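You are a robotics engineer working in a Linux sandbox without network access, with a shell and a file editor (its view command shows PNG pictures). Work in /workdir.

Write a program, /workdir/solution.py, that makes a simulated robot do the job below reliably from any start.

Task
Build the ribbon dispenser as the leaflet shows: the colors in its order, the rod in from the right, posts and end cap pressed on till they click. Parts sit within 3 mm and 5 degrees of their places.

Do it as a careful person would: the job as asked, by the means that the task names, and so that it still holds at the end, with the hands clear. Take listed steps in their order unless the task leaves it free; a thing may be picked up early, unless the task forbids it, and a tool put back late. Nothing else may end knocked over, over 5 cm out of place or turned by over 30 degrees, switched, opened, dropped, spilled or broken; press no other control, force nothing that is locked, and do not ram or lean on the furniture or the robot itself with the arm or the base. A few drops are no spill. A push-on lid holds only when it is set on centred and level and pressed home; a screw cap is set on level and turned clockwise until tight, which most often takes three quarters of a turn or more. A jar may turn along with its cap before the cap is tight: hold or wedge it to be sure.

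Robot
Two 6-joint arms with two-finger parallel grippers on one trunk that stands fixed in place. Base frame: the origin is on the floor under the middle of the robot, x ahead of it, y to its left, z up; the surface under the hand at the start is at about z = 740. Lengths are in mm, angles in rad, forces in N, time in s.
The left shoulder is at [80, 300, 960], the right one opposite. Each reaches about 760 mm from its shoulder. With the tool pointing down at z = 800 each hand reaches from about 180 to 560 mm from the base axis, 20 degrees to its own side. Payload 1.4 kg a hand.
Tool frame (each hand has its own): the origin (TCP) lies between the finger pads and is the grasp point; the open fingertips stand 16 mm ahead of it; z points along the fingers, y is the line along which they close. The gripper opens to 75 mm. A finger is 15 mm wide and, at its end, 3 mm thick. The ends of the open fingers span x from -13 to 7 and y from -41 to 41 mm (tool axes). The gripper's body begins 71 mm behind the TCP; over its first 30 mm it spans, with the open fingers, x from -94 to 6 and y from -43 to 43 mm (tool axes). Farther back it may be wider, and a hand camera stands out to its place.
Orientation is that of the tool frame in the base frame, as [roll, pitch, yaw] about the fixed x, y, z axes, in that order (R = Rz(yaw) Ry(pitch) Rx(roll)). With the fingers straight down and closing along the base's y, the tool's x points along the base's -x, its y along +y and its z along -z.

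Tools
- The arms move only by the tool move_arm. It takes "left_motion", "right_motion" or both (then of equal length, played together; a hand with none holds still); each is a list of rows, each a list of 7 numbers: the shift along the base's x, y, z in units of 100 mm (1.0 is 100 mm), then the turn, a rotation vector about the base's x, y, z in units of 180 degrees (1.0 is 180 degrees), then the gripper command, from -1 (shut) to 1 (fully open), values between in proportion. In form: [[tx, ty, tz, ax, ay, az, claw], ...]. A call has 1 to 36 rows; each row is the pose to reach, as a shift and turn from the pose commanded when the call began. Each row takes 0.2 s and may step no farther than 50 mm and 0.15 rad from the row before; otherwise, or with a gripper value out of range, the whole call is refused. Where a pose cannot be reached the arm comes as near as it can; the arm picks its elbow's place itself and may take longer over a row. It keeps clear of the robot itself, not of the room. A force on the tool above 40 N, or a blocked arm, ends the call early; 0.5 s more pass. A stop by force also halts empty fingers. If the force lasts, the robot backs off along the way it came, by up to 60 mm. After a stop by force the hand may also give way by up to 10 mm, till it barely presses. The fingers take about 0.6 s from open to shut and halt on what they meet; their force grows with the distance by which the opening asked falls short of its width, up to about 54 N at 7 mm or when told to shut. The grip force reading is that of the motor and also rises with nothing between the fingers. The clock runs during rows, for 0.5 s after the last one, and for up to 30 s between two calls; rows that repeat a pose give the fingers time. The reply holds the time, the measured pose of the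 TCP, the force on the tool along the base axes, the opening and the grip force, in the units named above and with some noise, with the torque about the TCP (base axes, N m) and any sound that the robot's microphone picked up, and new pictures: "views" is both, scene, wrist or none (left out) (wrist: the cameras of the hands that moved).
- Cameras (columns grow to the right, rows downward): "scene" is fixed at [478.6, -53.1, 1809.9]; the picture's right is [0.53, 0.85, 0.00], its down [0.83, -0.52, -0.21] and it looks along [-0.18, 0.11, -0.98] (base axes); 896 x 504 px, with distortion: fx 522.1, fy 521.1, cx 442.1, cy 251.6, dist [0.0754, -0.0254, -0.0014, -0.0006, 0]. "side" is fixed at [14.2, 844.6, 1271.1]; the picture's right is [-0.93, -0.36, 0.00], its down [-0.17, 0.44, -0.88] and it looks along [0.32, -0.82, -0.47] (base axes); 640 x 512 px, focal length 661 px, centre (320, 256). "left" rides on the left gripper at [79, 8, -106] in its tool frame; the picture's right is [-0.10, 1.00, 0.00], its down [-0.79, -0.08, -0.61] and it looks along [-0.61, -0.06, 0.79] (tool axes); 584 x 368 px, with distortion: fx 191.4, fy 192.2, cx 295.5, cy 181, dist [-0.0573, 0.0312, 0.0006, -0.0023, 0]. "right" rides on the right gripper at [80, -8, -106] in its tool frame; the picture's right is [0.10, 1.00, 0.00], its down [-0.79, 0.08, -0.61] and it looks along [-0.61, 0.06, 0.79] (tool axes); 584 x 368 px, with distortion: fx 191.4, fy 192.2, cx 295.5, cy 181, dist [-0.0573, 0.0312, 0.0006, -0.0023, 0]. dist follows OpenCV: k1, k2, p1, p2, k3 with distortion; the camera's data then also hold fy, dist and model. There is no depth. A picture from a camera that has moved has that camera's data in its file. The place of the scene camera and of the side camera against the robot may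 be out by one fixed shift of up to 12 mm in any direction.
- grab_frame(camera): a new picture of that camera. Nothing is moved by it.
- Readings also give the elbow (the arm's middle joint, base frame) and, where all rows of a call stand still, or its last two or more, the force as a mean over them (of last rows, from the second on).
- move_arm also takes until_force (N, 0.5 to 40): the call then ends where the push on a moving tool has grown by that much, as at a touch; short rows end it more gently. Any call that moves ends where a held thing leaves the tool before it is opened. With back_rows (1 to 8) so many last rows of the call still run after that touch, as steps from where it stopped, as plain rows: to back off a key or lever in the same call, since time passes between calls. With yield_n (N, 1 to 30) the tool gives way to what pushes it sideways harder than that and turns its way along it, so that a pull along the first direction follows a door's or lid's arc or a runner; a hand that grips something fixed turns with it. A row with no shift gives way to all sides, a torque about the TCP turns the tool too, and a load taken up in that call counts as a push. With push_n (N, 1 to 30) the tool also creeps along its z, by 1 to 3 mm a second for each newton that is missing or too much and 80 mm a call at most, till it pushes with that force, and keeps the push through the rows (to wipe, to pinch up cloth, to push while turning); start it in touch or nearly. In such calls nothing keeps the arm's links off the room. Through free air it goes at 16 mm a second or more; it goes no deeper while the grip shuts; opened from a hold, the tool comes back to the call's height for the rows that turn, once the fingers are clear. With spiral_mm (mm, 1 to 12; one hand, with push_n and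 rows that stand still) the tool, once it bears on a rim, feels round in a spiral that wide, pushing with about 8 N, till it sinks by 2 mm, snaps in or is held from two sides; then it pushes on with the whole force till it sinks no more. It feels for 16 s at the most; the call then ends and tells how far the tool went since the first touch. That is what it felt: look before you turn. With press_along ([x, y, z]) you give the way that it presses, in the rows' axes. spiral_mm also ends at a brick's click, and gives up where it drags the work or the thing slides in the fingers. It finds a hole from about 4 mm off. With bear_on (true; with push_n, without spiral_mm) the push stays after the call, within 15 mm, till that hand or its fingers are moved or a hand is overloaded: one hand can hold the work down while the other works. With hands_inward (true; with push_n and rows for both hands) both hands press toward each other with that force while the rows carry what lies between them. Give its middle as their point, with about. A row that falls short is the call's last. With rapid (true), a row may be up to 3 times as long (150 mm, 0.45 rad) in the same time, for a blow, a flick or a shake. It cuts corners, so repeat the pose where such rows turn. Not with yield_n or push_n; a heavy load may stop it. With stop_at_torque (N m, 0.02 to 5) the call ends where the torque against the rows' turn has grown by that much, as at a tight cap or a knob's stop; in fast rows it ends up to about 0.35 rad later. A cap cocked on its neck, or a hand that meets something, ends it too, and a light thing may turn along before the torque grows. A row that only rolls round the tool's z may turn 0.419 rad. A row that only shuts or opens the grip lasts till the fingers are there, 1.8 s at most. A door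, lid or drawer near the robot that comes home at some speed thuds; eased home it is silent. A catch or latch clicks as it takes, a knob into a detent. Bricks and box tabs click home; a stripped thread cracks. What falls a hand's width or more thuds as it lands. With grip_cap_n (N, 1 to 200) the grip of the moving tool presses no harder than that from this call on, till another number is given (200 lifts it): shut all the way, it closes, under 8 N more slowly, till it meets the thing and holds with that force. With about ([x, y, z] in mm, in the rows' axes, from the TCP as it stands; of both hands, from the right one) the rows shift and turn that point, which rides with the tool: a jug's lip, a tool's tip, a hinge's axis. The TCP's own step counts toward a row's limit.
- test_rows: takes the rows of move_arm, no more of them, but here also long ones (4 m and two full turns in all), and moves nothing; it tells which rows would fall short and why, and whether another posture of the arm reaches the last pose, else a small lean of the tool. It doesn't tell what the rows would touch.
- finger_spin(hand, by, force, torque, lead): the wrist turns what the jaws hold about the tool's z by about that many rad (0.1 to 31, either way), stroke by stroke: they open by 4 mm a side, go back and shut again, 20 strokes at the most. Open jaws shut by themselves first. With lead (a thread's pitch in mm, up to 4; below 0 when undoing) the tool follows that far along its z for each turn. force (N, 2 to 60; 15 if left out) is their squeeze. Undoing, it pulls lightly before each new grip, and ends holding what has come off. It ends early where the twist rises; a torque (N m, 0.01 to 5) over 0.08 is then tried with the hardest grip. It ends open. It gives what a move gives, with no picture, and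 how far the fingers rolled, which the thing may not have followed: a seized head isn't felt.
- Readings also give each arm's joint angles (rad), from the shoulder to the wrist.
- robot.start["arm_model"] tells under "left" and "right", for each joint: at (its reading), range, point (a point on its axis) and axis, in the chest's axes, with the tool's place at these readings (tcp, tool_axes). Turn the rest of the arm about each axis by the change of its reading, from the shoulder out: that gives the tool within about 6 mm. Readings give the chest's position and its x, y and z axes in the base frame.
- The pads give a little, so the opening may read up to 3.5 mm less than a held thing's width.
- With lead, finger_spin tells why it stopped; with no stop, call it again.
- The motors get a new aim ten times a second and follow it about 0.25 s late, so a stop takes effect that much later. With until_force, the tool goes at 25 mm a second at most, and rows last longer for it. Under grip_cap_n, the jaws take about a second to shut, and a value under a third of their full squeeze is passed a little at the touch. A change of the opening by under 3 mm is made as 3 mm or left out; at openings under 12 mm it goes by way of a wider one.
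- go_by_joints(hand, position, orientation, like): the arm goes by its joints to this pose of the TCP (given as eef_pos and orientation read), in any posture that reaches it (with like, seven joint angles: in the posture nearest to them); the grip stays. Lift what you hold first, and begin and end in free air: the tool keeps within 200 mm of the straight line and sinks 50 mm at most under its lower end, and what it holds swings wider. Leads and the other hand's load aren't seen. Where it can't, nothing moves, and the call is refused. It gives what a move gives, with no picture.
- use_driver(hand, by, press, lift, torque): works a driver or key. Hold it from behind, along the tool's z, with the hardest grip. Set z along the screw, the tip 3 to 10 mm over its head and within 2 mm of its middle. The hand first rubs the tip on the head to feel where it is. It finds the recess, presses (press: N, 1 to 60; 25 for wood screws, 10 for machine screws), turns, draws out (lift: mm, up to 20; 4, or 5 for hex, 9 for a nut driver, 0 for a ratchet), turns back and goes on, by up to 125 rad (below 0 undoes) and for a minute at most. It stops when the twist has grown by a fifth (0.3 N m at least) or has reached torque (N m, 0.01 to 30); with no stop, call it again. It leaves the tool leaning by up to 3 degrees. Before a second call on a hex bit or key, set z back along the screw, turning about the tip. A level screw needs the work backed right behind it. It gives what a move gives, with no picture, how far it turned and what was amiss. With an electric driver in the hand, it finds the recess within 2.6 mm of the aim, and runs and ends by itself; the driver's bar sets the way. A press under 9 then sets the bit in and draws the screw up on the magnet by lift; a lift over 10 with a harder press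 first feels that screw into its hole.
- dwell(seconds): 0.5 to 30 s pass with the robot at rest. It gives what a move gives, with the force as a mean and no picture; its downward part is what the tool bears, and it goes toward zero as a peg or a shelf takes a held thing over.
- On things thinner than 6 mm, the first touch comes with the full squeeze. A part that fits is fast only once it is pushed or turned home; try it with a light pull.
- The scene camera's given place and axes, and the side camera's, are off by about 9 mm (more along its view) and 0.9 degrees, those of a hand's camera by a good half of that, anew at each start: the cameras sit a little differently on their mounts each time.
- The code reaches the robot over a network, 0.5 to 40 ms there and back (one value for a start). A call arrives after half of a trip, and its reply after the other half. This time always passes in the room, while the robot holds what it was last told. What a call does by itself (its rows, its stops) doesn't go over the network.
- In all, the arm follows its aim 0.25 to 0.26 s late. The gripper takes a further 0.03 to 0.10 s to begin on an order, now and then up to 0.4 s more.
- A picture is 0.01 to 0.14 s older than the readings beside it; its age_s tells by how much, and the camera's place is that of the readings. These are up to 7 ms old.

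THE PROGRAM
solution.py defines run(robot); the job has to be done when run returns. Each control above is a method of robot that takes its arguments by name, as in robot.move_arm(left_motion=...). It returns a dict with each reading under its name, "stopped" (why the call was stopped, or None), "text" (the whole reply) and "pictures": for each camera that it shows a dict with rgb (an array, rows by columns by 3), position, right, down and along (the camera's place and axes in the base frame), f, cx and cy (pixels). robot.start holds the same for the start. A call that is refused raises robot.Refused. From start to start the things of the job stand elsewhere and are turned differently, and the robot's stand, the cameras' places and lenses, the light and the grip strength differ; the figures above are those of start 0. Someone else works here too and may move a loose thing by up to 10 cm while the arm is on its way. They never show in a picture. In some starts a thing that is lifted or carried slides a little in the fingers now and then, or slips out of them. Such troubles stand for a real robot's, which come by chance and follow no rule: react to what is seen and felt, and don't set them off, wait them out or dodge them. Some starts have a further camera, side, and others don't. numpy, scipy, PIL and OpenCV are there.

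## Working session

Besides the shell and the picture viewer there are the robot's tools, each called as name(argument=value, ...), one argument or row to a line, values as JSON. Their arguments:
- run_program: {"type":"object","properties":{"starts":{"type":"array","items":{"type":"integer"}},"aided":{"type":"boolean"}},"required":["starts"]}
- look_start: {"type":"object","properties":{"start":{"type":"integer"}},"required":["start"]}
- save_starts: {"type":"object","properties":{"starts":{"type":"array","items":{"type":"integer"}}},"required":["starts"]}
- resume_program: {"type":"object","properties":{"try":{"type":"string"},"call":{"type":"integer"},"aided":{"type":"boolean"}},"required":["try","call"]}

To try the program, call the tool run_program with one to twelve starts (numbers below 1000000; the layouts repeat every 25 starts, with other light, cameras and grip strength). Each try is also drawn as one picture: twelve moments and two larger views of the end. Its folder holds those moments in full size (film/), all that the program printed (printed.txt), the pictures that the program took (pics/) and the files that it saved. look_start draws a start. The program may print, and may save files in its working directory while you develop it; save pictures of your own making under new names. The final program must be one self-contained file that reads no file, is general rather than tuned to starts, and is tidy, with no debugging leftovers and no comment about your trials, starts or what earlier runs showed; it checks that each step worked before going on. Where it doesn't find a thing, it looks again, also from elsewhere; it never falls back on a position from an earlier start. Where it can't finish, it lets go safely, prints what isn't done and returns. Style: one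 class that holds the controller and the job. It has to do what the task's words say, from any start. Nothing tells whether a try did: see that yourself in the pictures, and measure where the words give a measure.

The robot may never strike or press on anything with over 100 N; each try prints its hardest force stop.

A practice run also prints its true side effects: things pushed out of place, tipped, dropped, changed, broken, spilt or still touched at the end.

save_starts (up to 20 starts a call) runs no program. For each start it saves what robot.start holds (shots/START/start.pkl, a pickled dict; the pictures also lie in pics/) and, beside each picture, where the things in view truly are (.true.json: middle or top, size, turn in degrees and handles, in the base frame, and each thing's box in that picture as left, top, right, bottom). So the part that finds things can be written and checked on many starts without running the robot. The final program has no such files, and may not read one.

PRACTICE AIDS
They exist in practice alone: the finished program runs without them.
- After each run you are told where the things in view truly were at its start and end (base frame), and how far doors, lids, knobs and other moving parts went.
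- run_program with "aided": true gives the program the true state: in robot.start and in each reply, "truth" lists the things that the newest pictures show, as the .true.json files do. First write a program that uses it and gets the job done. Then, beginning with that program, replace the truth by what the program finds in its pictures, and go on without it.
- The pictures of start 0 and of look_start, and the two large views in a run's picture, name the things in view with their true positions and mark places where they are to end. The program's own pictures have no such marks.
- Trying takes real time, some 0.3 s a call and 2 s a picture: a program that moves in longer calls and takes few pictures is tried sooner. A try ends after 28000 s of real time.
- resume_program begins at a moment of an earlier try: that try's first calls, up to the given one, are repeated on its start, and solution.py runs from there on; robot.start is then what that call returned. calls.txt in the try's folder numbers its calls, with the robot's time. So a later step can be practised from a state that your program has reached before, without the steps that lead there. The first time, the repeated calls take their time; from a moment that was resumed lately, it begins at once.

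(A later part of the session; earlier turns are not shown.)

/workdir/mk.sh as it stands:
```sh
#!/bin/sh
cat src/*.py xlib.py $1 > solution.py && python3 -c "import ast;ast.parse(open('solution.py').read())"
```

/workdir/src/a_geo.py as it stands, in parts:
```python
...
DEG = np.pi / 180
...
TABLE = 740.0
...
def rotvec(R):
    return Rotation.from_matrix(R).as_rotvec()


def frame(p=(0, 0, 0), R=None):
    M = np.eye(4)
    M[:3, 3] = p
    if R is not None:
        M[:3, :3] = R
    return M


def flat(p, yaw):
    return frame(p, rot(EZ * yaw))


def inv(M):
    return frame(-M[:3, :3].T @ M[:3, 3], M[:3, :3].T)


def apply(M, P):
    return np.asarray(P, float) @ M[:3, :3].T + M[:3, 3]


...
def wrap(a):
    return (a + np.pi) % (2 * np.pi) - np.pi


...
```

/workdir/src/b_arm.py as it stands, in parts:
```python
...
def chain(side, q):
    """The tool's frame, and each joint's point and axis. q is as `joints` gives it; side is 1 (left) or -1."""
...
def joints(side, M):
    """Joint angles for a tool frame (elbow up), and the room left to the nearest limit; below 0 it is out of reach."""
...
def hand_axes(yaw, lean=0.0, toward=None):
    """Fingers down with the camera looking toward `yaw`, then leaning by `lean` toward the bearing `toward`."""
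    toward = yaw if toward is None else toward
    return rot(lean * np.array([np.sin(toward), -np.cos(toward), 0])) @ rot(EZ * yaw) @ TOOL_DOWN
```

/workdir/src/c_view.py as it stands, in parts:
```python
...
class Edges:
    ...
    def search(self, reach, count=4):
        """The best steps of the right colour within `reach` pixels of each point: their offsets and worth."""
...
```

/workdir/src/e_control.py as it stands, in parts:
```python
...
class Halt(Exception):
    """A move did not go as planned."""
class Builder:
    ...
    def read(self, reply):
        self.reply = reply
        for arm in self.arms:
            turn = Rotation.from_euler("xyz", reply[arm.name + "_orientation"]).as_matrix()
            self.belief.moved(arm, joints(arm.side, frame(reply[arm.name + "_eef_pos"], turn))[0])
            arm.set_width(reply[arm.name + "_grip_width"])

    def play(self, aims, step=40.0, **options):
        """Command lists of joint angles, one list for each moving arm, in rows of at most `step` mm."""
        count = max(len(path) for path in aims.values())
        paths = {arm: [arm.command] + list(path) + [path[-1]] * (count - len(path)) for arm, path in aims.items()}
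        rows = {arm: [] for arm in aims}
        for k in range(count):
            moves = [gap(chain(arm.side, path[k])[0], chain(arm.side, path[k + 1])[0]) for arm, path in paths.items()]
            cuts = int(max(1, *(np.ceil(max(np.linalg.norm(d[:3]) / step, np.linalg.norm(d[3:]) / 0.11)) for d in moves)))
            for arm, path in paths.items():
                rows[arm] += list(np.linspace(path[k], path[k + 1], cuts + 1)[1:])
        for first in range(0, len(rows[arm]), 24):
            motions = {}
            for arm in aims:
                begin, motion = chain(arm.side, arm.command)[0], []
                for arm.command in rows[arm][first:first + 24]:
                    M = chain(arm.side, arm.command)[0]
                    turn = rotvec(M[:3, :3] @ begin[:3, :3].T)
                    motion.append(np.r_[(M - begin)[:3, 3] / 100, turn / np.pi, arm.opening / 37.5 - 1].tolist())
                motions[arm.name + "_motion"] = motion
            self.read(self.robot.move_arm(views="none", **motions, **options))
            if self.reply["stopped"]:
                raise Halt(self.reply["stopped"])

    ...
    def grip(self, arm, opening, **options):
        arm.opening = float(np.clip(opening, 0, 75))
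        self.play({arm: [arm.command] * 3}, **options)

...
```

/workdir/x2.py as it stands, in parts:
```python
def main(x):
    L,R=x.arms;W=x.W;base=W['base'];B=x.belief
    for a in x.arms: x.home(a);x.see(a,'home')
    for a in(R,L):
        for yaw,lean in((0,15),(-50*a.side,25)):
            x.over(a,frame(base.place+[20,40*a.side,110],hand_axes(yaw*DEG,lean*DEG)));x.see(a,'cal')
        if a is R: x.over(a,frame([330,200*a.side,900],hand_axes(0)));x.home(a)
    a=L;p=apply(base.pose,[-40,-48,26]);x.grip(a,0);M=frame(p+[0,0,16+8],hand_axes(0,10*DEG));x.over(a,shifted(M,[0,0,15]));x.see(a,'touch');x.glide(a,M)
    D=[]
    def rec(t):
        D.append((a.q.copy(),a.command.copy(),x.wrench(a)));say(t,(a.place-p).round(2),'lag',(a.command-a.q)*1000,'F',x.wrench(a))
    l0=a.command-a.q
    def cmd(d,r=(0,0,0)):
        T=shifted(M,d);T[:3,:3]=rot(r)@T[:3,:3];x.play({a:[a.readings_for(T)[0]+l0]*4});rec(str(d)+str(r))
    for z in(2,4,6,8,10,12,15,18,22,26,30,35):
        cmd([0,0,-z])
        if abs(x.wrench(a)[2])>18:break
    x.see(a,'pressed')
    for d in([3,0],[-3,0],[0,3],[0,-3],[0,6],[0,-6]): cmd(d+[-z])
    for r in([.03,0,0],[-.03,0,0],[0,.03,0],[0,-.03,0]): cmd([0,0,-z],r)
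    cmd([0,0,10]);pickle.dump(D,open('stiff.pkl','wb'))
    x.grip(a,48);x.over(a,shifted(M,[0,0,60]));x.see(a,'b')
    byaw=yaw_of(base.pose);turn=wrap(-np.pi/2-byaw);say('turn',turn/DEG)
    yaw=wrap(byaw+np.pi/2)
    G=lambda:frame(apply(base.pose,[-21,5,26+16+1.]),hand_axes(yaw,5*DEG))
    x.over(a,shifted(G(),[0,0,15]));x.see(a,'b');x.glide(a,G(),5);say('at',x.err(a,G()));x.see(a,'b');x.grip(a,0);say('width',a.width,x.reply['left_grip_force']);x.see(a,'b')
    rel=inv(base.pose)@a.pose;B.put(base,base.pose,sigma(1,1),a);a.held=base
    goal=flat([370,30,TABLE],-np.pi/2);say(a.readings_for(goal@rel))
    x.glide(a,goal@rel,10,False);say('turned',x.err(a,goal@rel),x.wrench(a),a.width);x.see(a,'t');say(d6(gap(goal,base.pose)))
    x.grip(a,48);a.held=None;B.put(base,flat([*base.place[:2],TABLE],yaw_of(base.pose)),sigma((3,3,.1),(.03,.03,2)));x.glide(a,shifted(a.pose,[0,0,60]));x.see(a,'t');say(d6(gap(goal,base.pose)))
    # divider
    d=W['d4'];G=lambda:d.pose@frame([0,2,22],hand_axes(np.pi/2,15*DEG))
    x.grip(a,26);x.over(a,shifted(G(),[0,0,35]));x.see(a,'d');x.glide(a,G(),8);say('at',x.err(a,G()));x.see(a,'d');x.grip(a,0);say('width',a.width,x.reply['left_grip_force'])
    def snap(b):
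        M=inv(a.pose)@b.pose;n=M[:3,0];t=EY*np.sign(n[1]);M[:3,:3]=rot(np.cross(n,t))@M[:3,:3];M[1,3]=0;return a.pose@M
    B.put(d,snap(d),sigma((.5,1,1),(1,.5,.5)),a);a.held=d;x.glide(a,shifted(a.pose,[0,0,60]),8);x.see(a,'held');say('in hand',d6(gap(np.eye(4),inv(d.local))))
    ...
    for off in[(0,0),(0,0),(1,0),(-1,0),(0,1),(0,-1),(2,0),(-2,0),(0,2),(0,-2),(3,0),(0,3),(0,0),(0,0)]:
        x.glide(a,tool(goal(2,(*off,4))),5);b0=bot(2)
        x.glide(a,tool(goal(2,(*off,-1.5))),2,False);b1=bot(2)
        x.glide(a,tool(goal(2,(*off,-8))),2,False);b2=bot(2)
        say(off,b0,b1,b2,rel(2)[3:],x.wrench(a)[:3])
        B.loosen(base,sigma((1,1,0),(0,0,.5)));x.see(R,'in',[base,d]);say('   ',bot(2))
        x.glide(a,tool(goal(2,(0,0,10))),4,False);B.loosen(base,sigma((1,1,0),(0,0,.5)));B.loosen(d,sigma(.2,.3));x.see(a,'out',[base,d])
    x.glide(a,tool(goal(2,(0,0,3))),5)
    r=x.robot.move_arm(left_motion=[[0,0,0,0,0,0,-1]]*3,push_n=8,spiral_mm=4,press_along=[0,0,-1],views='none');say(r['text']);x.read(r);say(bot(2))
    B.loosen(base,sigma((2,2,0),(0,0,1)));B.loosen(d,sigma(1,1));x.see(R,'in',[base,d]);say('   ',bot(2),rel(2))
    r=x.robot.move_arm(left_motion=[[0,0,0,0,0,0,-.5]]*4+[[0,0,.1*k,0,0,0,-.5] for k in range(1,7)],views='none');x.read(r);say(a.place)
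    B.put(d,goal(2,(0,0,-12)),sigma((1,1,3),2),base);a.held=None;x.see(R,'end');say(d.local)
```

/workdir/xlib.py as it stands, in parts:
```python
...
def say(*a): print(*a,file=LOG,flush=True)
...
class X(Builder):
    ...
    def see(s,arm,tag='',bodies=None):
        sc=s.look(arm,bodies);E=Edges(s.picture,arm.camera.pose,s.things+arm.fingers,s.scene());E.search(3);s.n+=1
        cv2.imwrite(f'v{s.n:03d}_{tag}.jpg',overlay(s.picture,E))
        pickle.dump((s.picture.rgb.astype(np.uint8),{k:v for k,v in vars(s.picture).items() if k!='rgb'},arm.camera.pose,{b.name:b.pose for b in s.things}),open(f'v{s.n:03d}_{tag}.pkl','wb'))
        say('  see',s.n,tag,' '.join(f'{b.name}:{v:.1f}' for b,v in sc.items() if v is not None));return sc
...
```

```bash
cd /workdir/runs/007* && grep -v "^  see" log.txt | sed 's/np.float64//g; s/  */ /g; s/| None | \[\]//' | cut -c1-420 | head -120
```

```text
reset [-0.57 0.41 17.24] [ 0.55 5.67 12.83 -11.92 4.76 -0.2 ]
push [(-2.0), (-4.0), (-6.0), -6, -6, -6] {} dt 1.7 [-0.69 0.06 15.21] dq [-1. 4. 3. -8. -1. -1.] F [-0.2 0. 3. ] [-0.18, 0.19, 3.18] | None | ["left joints allow a turn about the tool's z of: [2.443, -1.047]"]
hold [0, 0, 0] {} dt 1.1 [-0.69 0.06 15.21] dq [-1. 4. 3. -8. -1. -1.] F [-0.1 0.1 3.9] [-0.01, 0.22, 3.61] | None | ["left joints allow a turn about the tool's z of: [2.443, -1.047]"]
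hold [0, 0, 0] {} dt 1.1 [-0.69 0.06 15.21] dq [-1. 4. 3. -8. -1. -1.] F [0.8 0.1 3.7] [0.3, 0.34, 3.41] | None | ["left joints allow a turn about the tool's z of: [2.443, -1.047]"]
back [(2.0), (4.0), (6.0), 6, 6] {} dt 1.5 [-0.61 0.06 15.49] dq [-1. 3. 3. -7. -1. -1.] F [ 0.5 -0.9 3.2] [0.08, 0.21, 3.43] | None | ["left joints allow a turn about the tool's z of: [2.443, -1.047]"]
up [10, 20, 20] {} dt 1.1 [-4.77 5.83 25.78] dq [ -2. -18. -10. 56. -1. -1.] F [ 0.2 -0.6 -0.2] None | None | ["left joints allow a turn about the tool's z of: [2.443, -1.047]"]
down [-7, -14, -20, -20] {} dt 1.4 [-0.71 0.43 17.72] dq [-1. -3. 3. -2. -0. -0.] F [-0.4 0.7 0.3] None | None | ["left joints allow a turn about the tool's z of: [2.443, -1.047]"]
reset [-1.38 0.94 17.26] [ 1.94 11.01 2.59 -4.2 1.45 0.68]
push ((-2.0), -10, 8) {} dt 2.1 [-1.11 0.73 14.86] dq [ 1. 6. 1. -7. -0. 3.] F [-0.7 0.2 5.3] [-0.77, 1.04, 5.19] | None | ["left joints allow a turn about the tool's z of: [2.443, -1.047]"]
hold [0, 0, 0] {} dt 1.1 [-1.11 0.73 14.86] dq [ 1. 6. 1. -7. -0. 3.] F [-0.3 0.7 5.5] [-0.57, 0.48, 5.04] | None | ["left joints allow a turn about the tool's z of: [2.443, -1.047]"]
hold [0, 0, 0] {} dt 1.2 [-1.11 0.73 14.86] dq [ 1. 6. 1. -7. -0. 3.] F [-0.2 0.9 5.2] [-0.63, 0.62, 5.48] | None | ["left joints allow a turn about the tool's z of: [2.443, -1.047]"]
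back ((2.0), 10, 7) {} dt 1.9 [-1.05 0.6 15.42] dq [ 1. 5. -0. -5. -0. 3.] F [ 0.5 -0.4 3.3] [0.15, -0.14, 3.12] | None | ["left joints allow a turn about the tool's z of: [2.443, -1.047]"]
up [10, 20, 20] {} dt 1.1 [-5.64 7.32 25.31] dq [ -1. -20. -4. 52. 2. 1.] F [ 0.5 0.2 -0.7] None | None | ["left joints allow a turn about the tool's z of: [2.443, -1.047]"]
down [-7, -14, -20, -20] {} dt 1.3 [-0.79 0.53 17.01] dq [-0. -1. 3. -7. 2. 2.] F [-0.1 0.4 0.5] None | None | ["left joints allow a turn about the tool's z of: [2.443, -1.047]"]
reset [-1.09 0.45 18.1 ] [ 4.01 10.47 6.6 -10.75 1.3 1.8 ]
push ((-2.0), -14, 10) {} dt 2.5 [-0.32 0.12 14.68] dq [ 1. 9. 1. -11. 1. 2.] F [-1.2 1.8 6.5] [-0.91, 1.13, 6.65] | None | ["left joints allow a turn about the tool's z of: [2.443, -1.047]"]
hold [0, 0, 0] {} dt 1.1 [-0.32 0.12 14.58] dq [ 1. 9. 1. -11. 1. 2.] F [-1.4 1. 6.8] [-0.88, 0.7, 6.99] | None | ["left joints allow a turn about the tool's z of: [2.443, -1.047]"]
hold [0, 0, 0] {} dt 1.1 [-0.32 0.12 14.58] dq [ 1. 9. 1. -11. 1. 2.] F [-1.5 1. 7.1] [-0.79, 0.61, 6.8] | None | ["left joints allow a turn about the tool's z of: [2.443, -1.047]"]
back ((2.0), 14, 9) {} dt 2.3 [-0.26 0.15 15.4 ] dq [ 2. 7. 1. -9. 2. 1.] F [0.2 0.6 3.6] [0.3, -0.59, 3.0] | None | ["left joints allow a turn about the tool's z of: [2.793, -1.047]"]
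up [10, 20, 20] {} dt 1.1 [-4.29 5.19 25.62] dq [ 0. -13. -14. 54. 0. 2.] F [-0.9 0.8 -0.6] None | None | ["left joints allow a turn about the tool's z of: [2.618, -1.047]"]
down [-7, -14, -20, -20] {} dt 1.3 [-0.72 0.3 18.06] dq [ 1. -1. 2. -4. 0. 1.] F [0.5 0.3 1.1] None | None | ["left joints allow a turn about the tool's z of: [2.443, -1.047]"]
reset [-0.44 0.17 17.36] [ 1.26 9.46 5.51 -7.14 2.23 3.3 ]
push ((-2.0), -20, 13) {} dt 2.3 [-0.1 -0.12 14.43] dq [ -0. 5. 4. -13. 0. 1.] F [-0.7 1.1 6.3] None | None | ["left hand out of reach, approached as far as the arm can: row 9 (row 9: the arm would meet the robot's body; short by 4.0 mm and 0.0 rad)", "left joints allow a turn about the tool's z of: [2.793, -1.047]"]
hold [0, 0, 0] {} dt 1.1 [-0.1 -0.12 14.43] dq [ -0. 5. 4. -13. 0. 1.] F [-1.6 1.5 6.2] [-1.4, 0.8, 6.0] | None | ["left joints allow a turn about the tool's z of: [2.793, -1.047]"]
hold [0, 0, 0] {} dt 1.1 [-0.1 -0.12 14.43] dq [ -0. 5. 4. -13. 0. 1.] F [-0.6 1. 6.9] [-1.16, 0.59, 6.29] | None | ["left joints allow a turn about the tool's z of: [2.793, -1.047]"]
back ((2.0), 20, 12) {} dt 3.0 [-2.55 3.25 15.61] dq [ 0. 4. 2. 11. -0. 1.] F [-0.3 0.1 0. ] [-0.23, -0.08, -0.18] | None | ["left joints allow a turn about the tool's z of: [2.793, -1.047]"]
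up [10, 20, 20] {} dt 1.1 [-4.49 6.02 32.84] dq [ -0. -36. -11. 72. 1. 1.] F [-0.1 -0.7 -0.3] None | None | ["left joints allow a turn about the tool's z of: [3.142, -1.047]"]
down [-7, -14, -20, -20] {} dt 1.3 [-0.51 0.22 25.33] dq [ -0. -19. -5. 21. 1. 1.] F [ 0.8 -0.3 0.1] None | None | ["left joints allow a turn about the tool's z of: [2.618, -1.047]"]
reset [-1.17 1.24 18.57] [ 1.09 15.84 -0.59 -7.7 0.7 -1.73]
push ((-2.0), -30, 18) {} dt 2.3 [-0.82 0.72 14.44] dq [ -2. 9. 4. -15. 1. 1.] F [-1.2 1.3 7.4] None | None | ["left hand out of reach, approached as far as the arm can: row 9 (row 9: the arm would meet the robot's body; short by 4.0 mm and 0.0 rad)", "left joints allow a turn about the tool's z of: [2.618, -1.047]"]
hold [0, 0, 0] {} dt 1.1 [-0.82 0.72 14.44] dq [ -2. 9. 4. -15. 1. 1.] F [-0.3 1.4 7.2] [-1.11, 1.6, 7.42] | None | ["left joints allow a turn about the tool's z of: [2.618, -1.047]"]
hold [0, 0, 0] {} dt 1.2 [-0.82 0.72 14.44] dq [ -2. 9. 4. -15. 1. 1.] F [-0.9 2. 7.2] [-1.2, 1.41, 7.51] | None | ["left joints allow a turn about the tool's z of: [2.618, -1.047]"]
back ((2.0), 30, 17) {} dt 3.9 [-3.34 4.32 23.09] dq [ -1. -6. -11. 38. 1. 1.] F [-0.1 0.2 -0.2] [0.06, -0.24, -0.3] | None | ["left joints allow a turn about the tool's z of: [2.443, -1.047]"]
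up [10, 20, 20] {} dt 1.1 [-3.73 4.47 41.54] dq [ -1. -40. -40. 104. -0. 1.] F [-0.9 0.6 0. ] None | None | ["left joints allow a turn about the tool's z of: [3.142, -1.047]"]
down [-7, -14, -20, -20] {} dt 1.3 [-0.02 -0.69 33.89] dq [ 0. -28. -24. 46. -0. 2.] F [-0.5 0.1 0.4] None | None | ["left joints allow a turn about the tool's z of: [2.793, -1.047]"]
reset [ 0.68 -1.3 16.82] [ 2.01 6.74 8.51 -5.47 -0.03 -1.45]
push ((-2.0454545454545454), -45, 25) {} dt 2.1 [ 0.94 -1.65 14.38] dq [ -0. 4. 5. -12. 0. -2.] F [-0.8 1.5 6.8] None | None | ["left hand out of reach, approached as far as the arm can: row 8 (row 8: the arm would meet the robot's body; short by 3.0 mm and 0.0 rad)", "left joints allow a turn about the tool's z of: [2.793, -1.047]"]
hold [0, 0, 0] {} dt 1.1 [ 0.99 -1.68 14.37] dq [ -0. 4. 5. -12. 0. -1.] F [0.2 1.9 7.2] [-0.49, 1.34, 7.15] | None | ["left joints allow a turn about the tool's z of: [2.793, -1.047]"]
hold [0, 0, 0] {} dt 1.1 [ 0.99 -1.68 14.37] dq [ -0. 4. 5. -12. 0. -1.] F [-0.5 1.5 7.1] [-0.41, 1.37, 7.16] | None | ["left joints allow a turn about the tool's z of: [2.793, -1.047]"]
back ((2.0454545454545454), 45, 24) {} dt 5.3 [-3.1 4.03 36.61] dq [ 2. -42. -22. 88. -1. 2.] F [ 0.2 -1. -1.2] [0.36, -0.4, -0.52] | None | ["left joints allow a turn about the tool's z of: [3.142, -1.047]"]
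up [10, 20, 20] {} dt 1.1 [-2.9 3.73 57.31] dq [ 1. -79. -55. 157. 0. 2.] F [0.4 0. 0. ] None | None | ["left joints allow a turn about the tool's z of: [3.142, -1.047]"]
down [-7, -14, -20, -20] {} dt 1.3 [-0.02 -0.39 48.99] dq [ 2. -69. -33. 98. -1. 2.] F [-0.1 -0.3 0.2] None | None | ["left joints allow a turn about the tool's z of: [3.142, -1.047]"]
reset [-0.04 -0.12 17.99] [ 1.24 14.27 0.38 -1.23 0.3 -2.85]
fast [-10.0, -20, -20, -20] {} dt 0.9 [-0. -0.4 14.88] dq [-1. 7. 2. -9. 0. -0.] F [ 0.4 2.5 11.3] None | None | ["left hand out of reach, approached as far as the arm can: row 2 (row 2: the arm would meet the robot's body; short by 8.0 mm and 0.0 rad)", "left joints allow a turn about the tool's z of: [2.443, -1.047]"]
back [10.0, 20, 20] {} dt 1.1 [-2.75 3.9 15.97] dq [-2. 4. 2. 15. 1. -0.] F [ 0.9 0. -0.1] None | None | ["left joints allow a turn about the tool's z of: [2.443, -1.047]"]
up [10, 20, 20] {} dt 1.1 [-4.71 6.41 33.22] dq [ 0. -36. -12. 75. -0. 0.] F [-0.4 0.2 0.2] None | None | ["left joints allow a turn about the tool's z of: [3.142, -1.047]"]
down [-7, -14, -20, -20] {} dt 1.3 [ 0.06 -0.24 25.85] dq [ -0. -18. -7. 22. 1. 0.] F [-0.5 0.3 1.2] None | None | ["left joints allow a turn about the tool's z of: [2.618, -1.047]"]
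reset [-0.16 -0.36 17.9 ] [ 1.45 7.8 10.83 -12.39 0.28 -0.16]
fast [-17.5, -35, -35, -35] {} dt 0.7 [ 0.19 -1.07 14.63] dq [ -2. 6. 6. -16. 1. -1.] F [ 1. 1.7 12.3] None | None | ["left hand out of reach, approached as far as the arm can: row 1 (row 1: the arm would meet the robot's body; short by 3.0 mm and 0.0 rad)", "left joints allow a turn about the tool's z of: [2.443, -1.047]"]
back [17.5, 35, 35] {} dt 1.1 [-5.68 7.74 24.83] dq [ 0. -19. 0. 54. 0. -0.] F [-0.8 0. -0.1] None | None | ["left joints allow a turn about the tool's z of: [2.618, -1.047]"]
up [10, 20, 20] {} dt 1.1 [-3.95 4.93 47.38] dq [ 2. -61. -35. 119. -1. 1.] F [-0.6 0.1 -0.5] None | None | ["left joints allow a turn about the tool's z of: [3.142, -1.047]"]
down [-7, -14, -20, -20] {} dt 1.3 [ 0.14 -0.9 39.52] dq [ 1. -46. -22. 62. -1. 1.] F [ 0.1 -0.1 0.5] None | None | ["left joints allow a turn about the tool's z of: [3.142, -1.047]"]
reset [ 0.11 -0.26 17.92] [ 0.75 11.66 5.34 -5.28 2.32 2.65]
there and back (-5, 0, 10) {} dt 1.3 [ 0.48 -0.83 14.88] dq [ -0. 7. 3. -12. -0. 0.] F [-0.5 0.8 9.5] None | None | ["left hand out of reach, approached as far as the arm can: row 4 (row 4: the arm would meet the robot's body; short by 7.0 mm and 0.0 rad)", "left joints allow a turn about the tool's z of: [2.443, -1.047]"]
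up [10, 20, 20] {} dt 1.1 [-1.41 1.64 15.79] dq [-2. 5. 1. 5. 0. -1.] F [ 0.2 -0.3 -0.2] None | None | ["left joints allow a turn about the tool's z of: [2.443, -1.047]"]
down [-7, -14, -20, -20] {} dt 1.3 [-0.5 0.19 14.66] dq [-2. 7. 3. -7. -0. 0.] F [-0.3 1. 6.8] None | None | ["left joints allow a turn about the tool's z of: [2.443, -1.047]"]
reset [-1.21 1.1 17.7 ] [ 2.04 12.53 2.54 -8.73 2.07 0.5 ]
pushn (0, 0, 12) {'push_n': 5, 'press_along': [0, 0, -1]} dt 2.9 [-0.59 0.46 14.86] dq [ 0. 7. 2. -11. 1. -1.] F [-1. 1. 5.3] [-0.25, 1.08, 4.14] | None | ["left joints allow a turn about the tool's z of: [2.443, -1.047]"]
hold [0, 0, 0] {} dt 1.1 [-0.59 0.46 14.86] dq [ 0. 7. 2. -11. 1. -1.] F [-0.5 0.8 5.2] [-0.38, 0.97, 5.88] | None | ["left joints allow a turn about the tool's z of: [2.443, -1.047]"]
hold [0, 0, 0] {} dt 1.1 [-0.59 0.46 14.86] dq [ 0. 7. 2. -11. 1. -1.] F [-0.5 1.1 5.3] [-0.12, 0.89, 5.68] | None | ["left joints allow a turn about the tool's z of: [2.443, -1.047]"]
up [10, 20, 20] {} dt 1.2 [-3.62 4.95 16.14] dq [ 1. 3. 2. 15. 0. -0.] F [ 0. -0.2 -0.2] None | None | ["left joints allow a turn about the tool's z of: [2.443, -1.047]"]
down [-7, -14, -20, -20] {} dt 1.3 [-0.42 0.42 14.96] dq [ 1. 7. 1. -11. 1. -0.] F [-1.8 0.8 4.3] None | None | ["left joints allow a turn about the tool's z of: [2.443, -1.047]"]
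reset [-0.86 0.6 17.09] [ 1.26 10.66 2.7 -7.53 2.86 -1.43]
pushn (0, 0, 12) {'push_n': 15, 'press_along': [0, 0, -1]} dt 1.2 [-0.48 0.33 14.56] dq [ -0. 5. 3. -10. 1. 2.] F [-0.7 1.7 9.3] [-0.22, 0.87, 7.95] | None | ["left hand out of reach, approached as far as the arm can: row 3 (row 3: the arm would meet the robot's body; short by 0.0 mm and 0.0 rad)", "left joints allow a turn about the tool's z of: [2.443, -1.047]"]
hold [0, 0, 0] {} dt 1.1 [-0.48 0.33 14.56] dq [ -0. 5. 3. -10. 1. 2.] F [-0.5 1.8 10.5] [-0.7, 1.26, 9.48] | None | ["left joints allow a turn about the tool's z of: [2.443, -1.047]"]
hold [0, 0, 0] {} dt 1.1 [-0.48 0.33 14.56] dq [ -0. 5. 3. -10. 1. 2.] F [-0.8 0.7 9.5] [-0.72, 1.44, 9.29] | None | ["left joints allow a turn about the tool's z of: [2.443, -1.047]"]
up [10, 20, 20] {} dt 1.1 [-3.15 4.07 15.74] dq [-1. -2. 9. 5. 2. -1.] F [ 0.1 -0.3 0.5] None | None | ["left joints allow a turn about the tool's z of: [2.443, -1.047]"]
down [-7, -14, -20, -20] {} dt 1.3 [-3.18 3.96 14.83] dq [-2. 1. 9. 2. 2. -2.] F [0.1 1.2 9.1] None | None | ["left joints allow a turn about the tool's z of: [2.443, -1.047]"]
reset [ 0.49 -1.01 16.44] [-0.67 5.11 7.96 -4.78 0.94 -3.36]
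pushn (0, 0, 12) {'push_n': 28, 'press_along': [0, 0, -1]} dt 1.1 [ 0.45 -1.07 14.6 ] dq [ -2. 2. 5. -10. 1. -1.] F [-0.8 1.2 7.9] [-0.18, 1.05, 6.97] | None | ["left hand out of reach, approached as far as the arm can: row 3 (row 3: the arm would meet the robot's body; short by 0.0 mm and 0.0 rad)", "left joints allow a turn about the tool's z of: [2.443, -1.047]"]
hold [0, 0, 0] {} dt 1.1 [ 0.45 -1.07 14.6 ] dq [ -2. 2. 5. -10. 1. -1.] F [-1. 1.9 8.8] [-0.82, 1.3, 8.17] | None | ["left joints allow a turn about the tool's z of: [2.443, -1.047]"]
hold [0, 0, 0] {} dt 1.1 [ 0.45 -1.07 14.6 ] dq [ -2. 2. 5. -10. 1. -1.] F [-0.1 2.5 8.4] [-0.9, 1.23, 7.55] | None | ["left joints allow a turn about the tool's z of: [2.443, -1.047]"]
up [10, 20, 20] {} dt 1.2 [-2.11 2.81 16.07] dq [ 0. 2. -1. 20. 0. -1.] F [0.1 0.6 0.1] None | None | ["left joints allow a turn about the tool's z of: [2.618, -1.047]"]
down [-7, -14, -20, -20] {} dt 1.3 [-0.48 0.25 14.6 ] dq [-1. 3. 3. -1. 0. 0.] F [-1.7 1.2 5. ] None | None | ["left joints allow a turn about the tool's z of: [2.443, -1.047]"]
reset [ 0.27 -0.61 18.3 ] [ 1.69 4.84 14.9 -15.76 0.22 -0.79]
until [-3, -6, -9, -12, -15, -18] {'until_force': 3} dt 1.2 [ 1.13 -1.6 15.65] dq [ 2. 7. -0. -10. -1. 1.] F [-0.4 -0.1 1.2] None | stopped in row 3 (left hand): the force on the tool changed by as much as was asked; the commanded pose now lies on the row's line, as far along as the tool got | ["left joints allow a turn about the tool's z of: [3.142, -1.047]", "stopped in row 3 (left hand): the force on the tool chan
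hold [0, 0, 0] {} dt 1.1 [ 1.13 -1.6 15.65] dq [ 2. 7. -0. -10. -1. 1.] F [ 0.2 -0.3 0.5] [-0.21, -0.19, 0.72] | None | ["left joints allow a turn about the tool's z of: [3.142, -1.047]"]
up [10, 20, 20] {} dt 1.1 [-1.01 1.4 29.22] dq [ 2. -20. -17. 50. -0. 1.] F [-0.5 1.2 0.3] None | None | ["left joints allow a turn about the tool's z of: [3.142, -1.047]"]
down [-7, -14, -20, -20] {} dt 1.3 [ 2.05 -3.01 20.7 ] dq [ 2. -7. 0. -8. -1. 2.] F [0.3 0.1 0.9] None | None | ["left joints allow a turn about the tool's z of: [3.142, -1.047]"]
reset [-0.51 0.7 17.17] [ 0.32 7.62 5.62 -7.99 -2.56 2.26]
bear (0, 0, 12) {'push_n': 15, 'press_along': [0, 0, -1], 'bear_on': True} dt 1.1 [-0.13 0.21 14.63] dq [ -1. 5. 3. -11. 1. 1.] F [-0.3 1. 7.5] [-0.15, 0.85, 6.17] | None | ["left hand out of reach, approached as far as the arm can: row 3 (row 3: the arm would meet the robot's body; short by 0.0 mm and 0.0 rad)", "left joints allow a turn about the tool's z of: [2.443, -1.047]"]
[-0.6, 0.7, 10.3]
up [10, 20, 20] {} dt 2.0 [ 0.01 0.06 15.64] dq [-0. 3. 1. -7. 0. 1.] F [ 0.8 -0.5 2.3] None | None | ["left joints allow a turn about the tool's z of: [2.443, -1.047]", 'stops so far: 1']
```

```bash
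cd /workdir
python3 - <<'EOF'
s=open('/workdir/src/e_control.py').read()
s=s.replace('''            if self.reply["stopped"]:
                raise Halt(self.reply["stopped"])''','''            if self.reply["stopped"] or "out of reach" in self.reply["text"]:
                raise Halt(self.reply["stopped"] or "a pose was out of reach")''')
open('/workdir/src/e_control.py','w').write(s)
s=open('/workdir/x2.py').read()
a=s.index("    a=L;p=apply");b=s.index("    byaw=")
s=s[:a]+'''    a=L
    import re
    C=chain(1,a.command)[0]
    for lean in(0,30):
      for y in(300,100,0):
        out=[]
        for X_ in(200,240,280,300,320,340,360,400):
            lo=None
            zs=list(range(800,660,-5));R_=hand_axes(0,lean*DEG)
            rows=[np.r_[(np.array([X_,y,z])-C[:3,3])/100,rotvec(R_@C[:3,:3].T)/np.pi,1].tolist() for z in zs]
            t=x.robot.test_rows(left_motion=rows)['text'];m=re.search(r'row (\\d+)',t)
            out.append((X_,zs[int(m.group(1))-1] if m else None,'body' in t))
        say(lean,y,out)
    say(t)
    x.grip(a,48);x.see(a,'b')
'''+s[b:]
s=s.replace("yaw=wrap(byaw+np.pi/2)","yaw=wrap(byaw+np.pi/2)").replace("goal=flat([370,30,TABLE]","goal=flat([390,40,TABLE]").replace("hand_axes(yaw,5*DEG))","hand_axes(yaw,10*DEG))")
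s=s.replace("    r=x.robot.move_arm(left_motion=[[0,0,0,0,0,0,-1]]*3,push_n","    r=x.robot.move_arm(left_motion=[[0,0,0,0,0,0,-1]]*3,push_n")
open('/workdir/x2.py','w').write(s)
EOF
./mk.sh x2.py; python3 - <<'EOF'
import sys;sys.path.insert(0,'/workdir')
from dev import *
for b in ([401,89,-100],[420,-26,-28],[448,-2,16]):
  B=flat([b[0],b[1],740],b[2]*DEG);G=frame(apply(B,[-21,5,43]),hand_axes(b[2]*DEG+np.pi/2,10*DEG));print(joints(1,G),joints(1,flat([390,40,740],-np.pi/2)@inv(B)@G))
EOF
```

```text
(array([-0.49,  0.69,  1.69,  0.59,  0.05, -0.31]), np.float64(0.9420321736722245)) (array([-0.6 ,  0.73,  1.62,  0.65,  0.1 , -0.59]), np.float64(0.8862663466346158))
(array([-0.71,  0.91,  1.27,  0.99,  0.17, -1.79]), np.float64(0.2675644874867962)) (array([-0.6 ,  0.73,  1.62,  0.65,  0.1 , -0.59]), np.float64(0.8862663466346161))
(array([-0.67,  0.96,  1.19,  1.13,  0.1 , -2.53]), np.float64(-0.47153216068720516)) (array([-0.6 ,  0.73,  1.62,  0.65,  0.1 , -0.59]), np.float64(0.8862663466346163))
```

run_program(
  starts=[23],
  aided=true,
)

```text
start 23: the program ran to its end; ended at 155 s after 179 calls; force stops 0; side effects: none; picture: runs/008_start23/film.png
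truly, at the start (base frame, mm): dispenser base middle [401.0, 89.0, 758.0], turned -100.0 degrees; white divider middle [235.0, 471.0, 779.0], turned -79.0 degrees; white divider middle [243.0, 426.0, 779.0], turned -79.0 degrees; white divider middle [252.0, 380.0, 779.0], turned -79.0 degrees; white divider middle [261.0, 335.0, 779.0], turned -79.0 degrees; white divider middle [269.0, 290.0, 779.0], turned -79.0 degrees; pink ribbon spool middle [372.0, 371.0, 776.0], turned 11.0 degrees; green ribbon spool middle [384.0, 308.0, 776.0], turned 11.0 degrees; yellow ribbon spool middle [348.0, 496.0, 776.0], turned 11.0 degrees; purple ribbon spool middle [360.0, 433.0, 776.0], turned 11.0 degrees; spool rod middle [434.0, -232.0, 764.0], turned -156.0 degrees; dark guide bar middle [374.0, -257.0, 760.0], turned -66.0 degrees; rod end cap middle [334.0, -356.0, 759.0], turned 24.0 degrees; brass guide post middle [241.0, -189.0, 756.0], turned -20.0 degrees; brass guide post middle [240.0, -244.0, 756.0], turned 167.0 degrees; rod board middle [369.0, -259.0, 752.0], turned -66.0 degrees
truly, at the end (base frame, mm): dispenser base middle [466.0, 139.0, 758.0], turned -100.0 degrees; white divider middle [235.0, 471.0, 779.0], turned -79.0 degrees; white divider middle [243.0, 426.0, 779.0], turned -79.0 degrees; white divider middle [252.0, 380.0, 779.0], turned -79.0 degrees; white divider middle [261.0, 335.0, 779.0], turned -79.0 degrees; white divider middle [413.0, 109.0, 772.0], turned -82.0 degrees; pink ribbon spool middle [372.0, 371.0, 776.0], turned 11.0 degrees; green ribbon spool middle [384.0, 308.0, 776.0], turned 11.0 degrees; yellow ribbon spool middle [348.0, 496.0, 776.0], turned 11.0 degrees; purple ribbon spool middle [360.0, 433.0, 776.0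], turned 11.0 degrees; spool rod middle [434.0, -232.0, 764.0], turned -156.0 degrees; dark guide bar middle [374.0, -257.0, 760.0], turned -66.0 degrees; rod end cap middle [334.0, -356.0, 759.0], turned 24.0 degrees; brass guide post middle [241.0, -189.0, 756.0], turned -20.0 degrees; brass guide post middle [240.0, -244.0, 756.0], turned 167.0 degrees; rod board middle [369.0, -259.0, 752.0], turned -66.0 degrees
```

```bash
cd /workdir/runs/008* && grep -v "^  see" log.txt | sed 's/np.float64//g; s/  */ /g' | grep -v "^left_\|^right_\|^chest" | cut -c1-520 | head -120
```

```text
0 300 [(200, 800, True), (240, 750, True), (280, None, False), (300, None, False), (320, None, False), (340, None, False), (360, None, False), (400, None, False)]
0 100 [(200, 750, True), (240, 750, True), (280, None, False), (300, None, False), (320, None, False), (340, None, False), (360, None, False), (400, None, False)]
0 0 [(200, 750, True), (240, 750, True), (280, None, False), (300, None, False), (320, None, False), (340, None, False), (360, None, False), (400, None, False)]
30 300 [(200, 800, True), (240, 800, True), (280, 800, True), (300, 800, True), (320, None, False), (340, None, False), (360, None, False), (400, None, False)]
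30 100 [(200, 800, True), (240, 800, True), (280, 800, True), (300, 800, True), (320, None, False), (340, None, False), (360, None, False), (400, None, False)]
30 0 [(200, 800, True), (240, 800, True), (280, 800, True), (300, 800, True), (320, None, False), (340, None, False), (360, None, False), (400, None, False)]
every row is in reach
turn 9.548853417802585
at [ 0.04 -0.06 -1.37 0.16 -0.01 -0.11]
width 0.0 36.2
(array([-0.6 , 0.71, 1.64, 0.62, 0.06, -0.53]), (0.9181540372946061))
turned [-3.33 9.83 -0.73 -1.96 -0.35 -0.18] [ 0.6 2.4 1. 0.02 -0.06 -0.01] 0.0
[-12.29 3.4 0.37 0.3 2.11 0.53]
[-35.63 1.46 0. 0. 0. 0.99]
at [ 0.41 -0.25 0.55 -0.05 0.47 0.09]
width 5.3 51.1
in hand [ 0.14 1.56 21.69 -119.37 119.58 15.22]
[-0.32 2.02 26.96 0.6 -0.29 0.04] [3.2 3.1 0.57 0.01 0. 0.04]
[-0.38 -2.63 2.88 -0.07 0.11 -0.22]
[-0.37 -2.66 2.91 -0.06 0.11 -0.22] [3.16 3.1 0.56 0.01 0. 0.04]
(0, 0) [ 0.68 -0.16 4.13] [ 1.15 0.83 -0.21] [ 1.19 0.87 -0.51] [ 0.33 -0.38 0.01] [-1. 0.9 4.3]
 [ 1.19 0.87 -0.51]
(0, 0) [1.27 1.65 6.74] [-0.04 0.58 0.15] [-0.13 0.81 -0.35] [ 0.1 0.02 -0.02] [-1.1 0.4 8.9]
 [-0.13 0.81 -0.35]
(1, 0) [0.51 0.92 4.38] [ 1.26 0.67 -0.01] [ 1.54 0.48 -0.42] [ 0.37 -0.07 0.16] [-1. -0.2 4.5]
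 [ 1.54 0.48 -0.42]
(-1, 0) [-1.26 -0.32 1.5 ] [-1.35 -0.26 -0.36] [-1.41 -0.23 -0.83] [0.04 0.01 0.06] [-1. 0.3 4.9]
 [-1.41 -0.23 -0.83]
(0, 1) [0.26 1.36 4.49] [-1.1 -0.59 0.13] [-1.13 -0.36 -0.37] [-0.16 0.09 -0.12] [-1.9 0.2 4.3]
 [-1.13 -0.36 -0.37]
(0, -1) [-0.96 -1.01 1.95] [-0.42 -0.9 0.16] [-0.3 -0.83 -0.19] [0.06 0.02 0.01] [-1.5 0.8 6. ]
 [-0.3 -0.83 -0.19]
(2, 0) [ 1.7 -1.8 3.47] [3.17 0.78 0.48] [3.06 1.19 0.08] [ 0.28 -0.2 -0.03] [-1.1 1. 5.1]
 [3.06 1.19 0.08]
(-2, 0) [-2.25 0.7 6.13] [-2.39 0.32 0.35] [-1.97 0.34 -0.03] [ 0.15 -0.22 -0.1 ] [-2.1 1. 5.5]
 [-1.97 0.34 -0.03]
(0, 2) [1.59 3.32 6.19] [0.96 1.76 0.57] [0.96 1.95 0.06] [-0.13 -0.13 0. ] [-0.9 0.8 6.2]
 [0.96 1.95 0.06]
(0, -2) [ 0.07 -2.12 4.38] [ 0.38 -2.83 0.73] [-0.04 -2.52 0.24] [-0.04 -0.04 -0.12] [-1.8 0.8 8.1]
 [-0.08 -2.42 0.54]
(3, 0) [2.56 1.44 4.12] [2.62 0.18 0.67] [2.76 0.13 0.26] [ 0.14 0.1 -0.03] [-0.9 0.4 4.8]
 [2.76 0.13 0.26]
(0, 3) [0.57 4.42 4.95] [0.34 2.92 1.12] [0.23 2.96 0.72] [-0.25 -0.03 0.03] [-0.9 0.4 6.1]
 [0.23 2.96 0.72]
(0, 0) [ 0.86 -2.35 3.49] [ 0.84 -0.63 0.94] [ 0.88 -0.51 0.58] [ 0.04 -0.17 -0.17] [-1.4 0. 7.2]
 [ 0.88 -0.51 0.58]
(0, 0) [-0.07 0.23 4.35] [-0.5 -0.86 1.01] [-0.38 -0.83 0.74] [-0.02 0.02 0.18] [-1.6 -0.6 7.3]
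 [-0.38 -0.83 0.74]
time_s: 152.5
left joints allow a turn about the tool's z of: [0.698, -1.571]
the left tool went since the first touch: [1.0, -0.3, -0.4]
[ 2.56 3.33 -0.71]
 [ 2.56 3.33 -0.71] [ 1.81 2.12 -0.74 2.25 -1.37 -0.35]
[402.63 80.83 847.59]
[[ 1. 0. 0. 0.]
 [ 0. 1. 0. 20.]
 [ 0. 0. 1. 45.]
 [ 0. 0. 0. 1.]]
```

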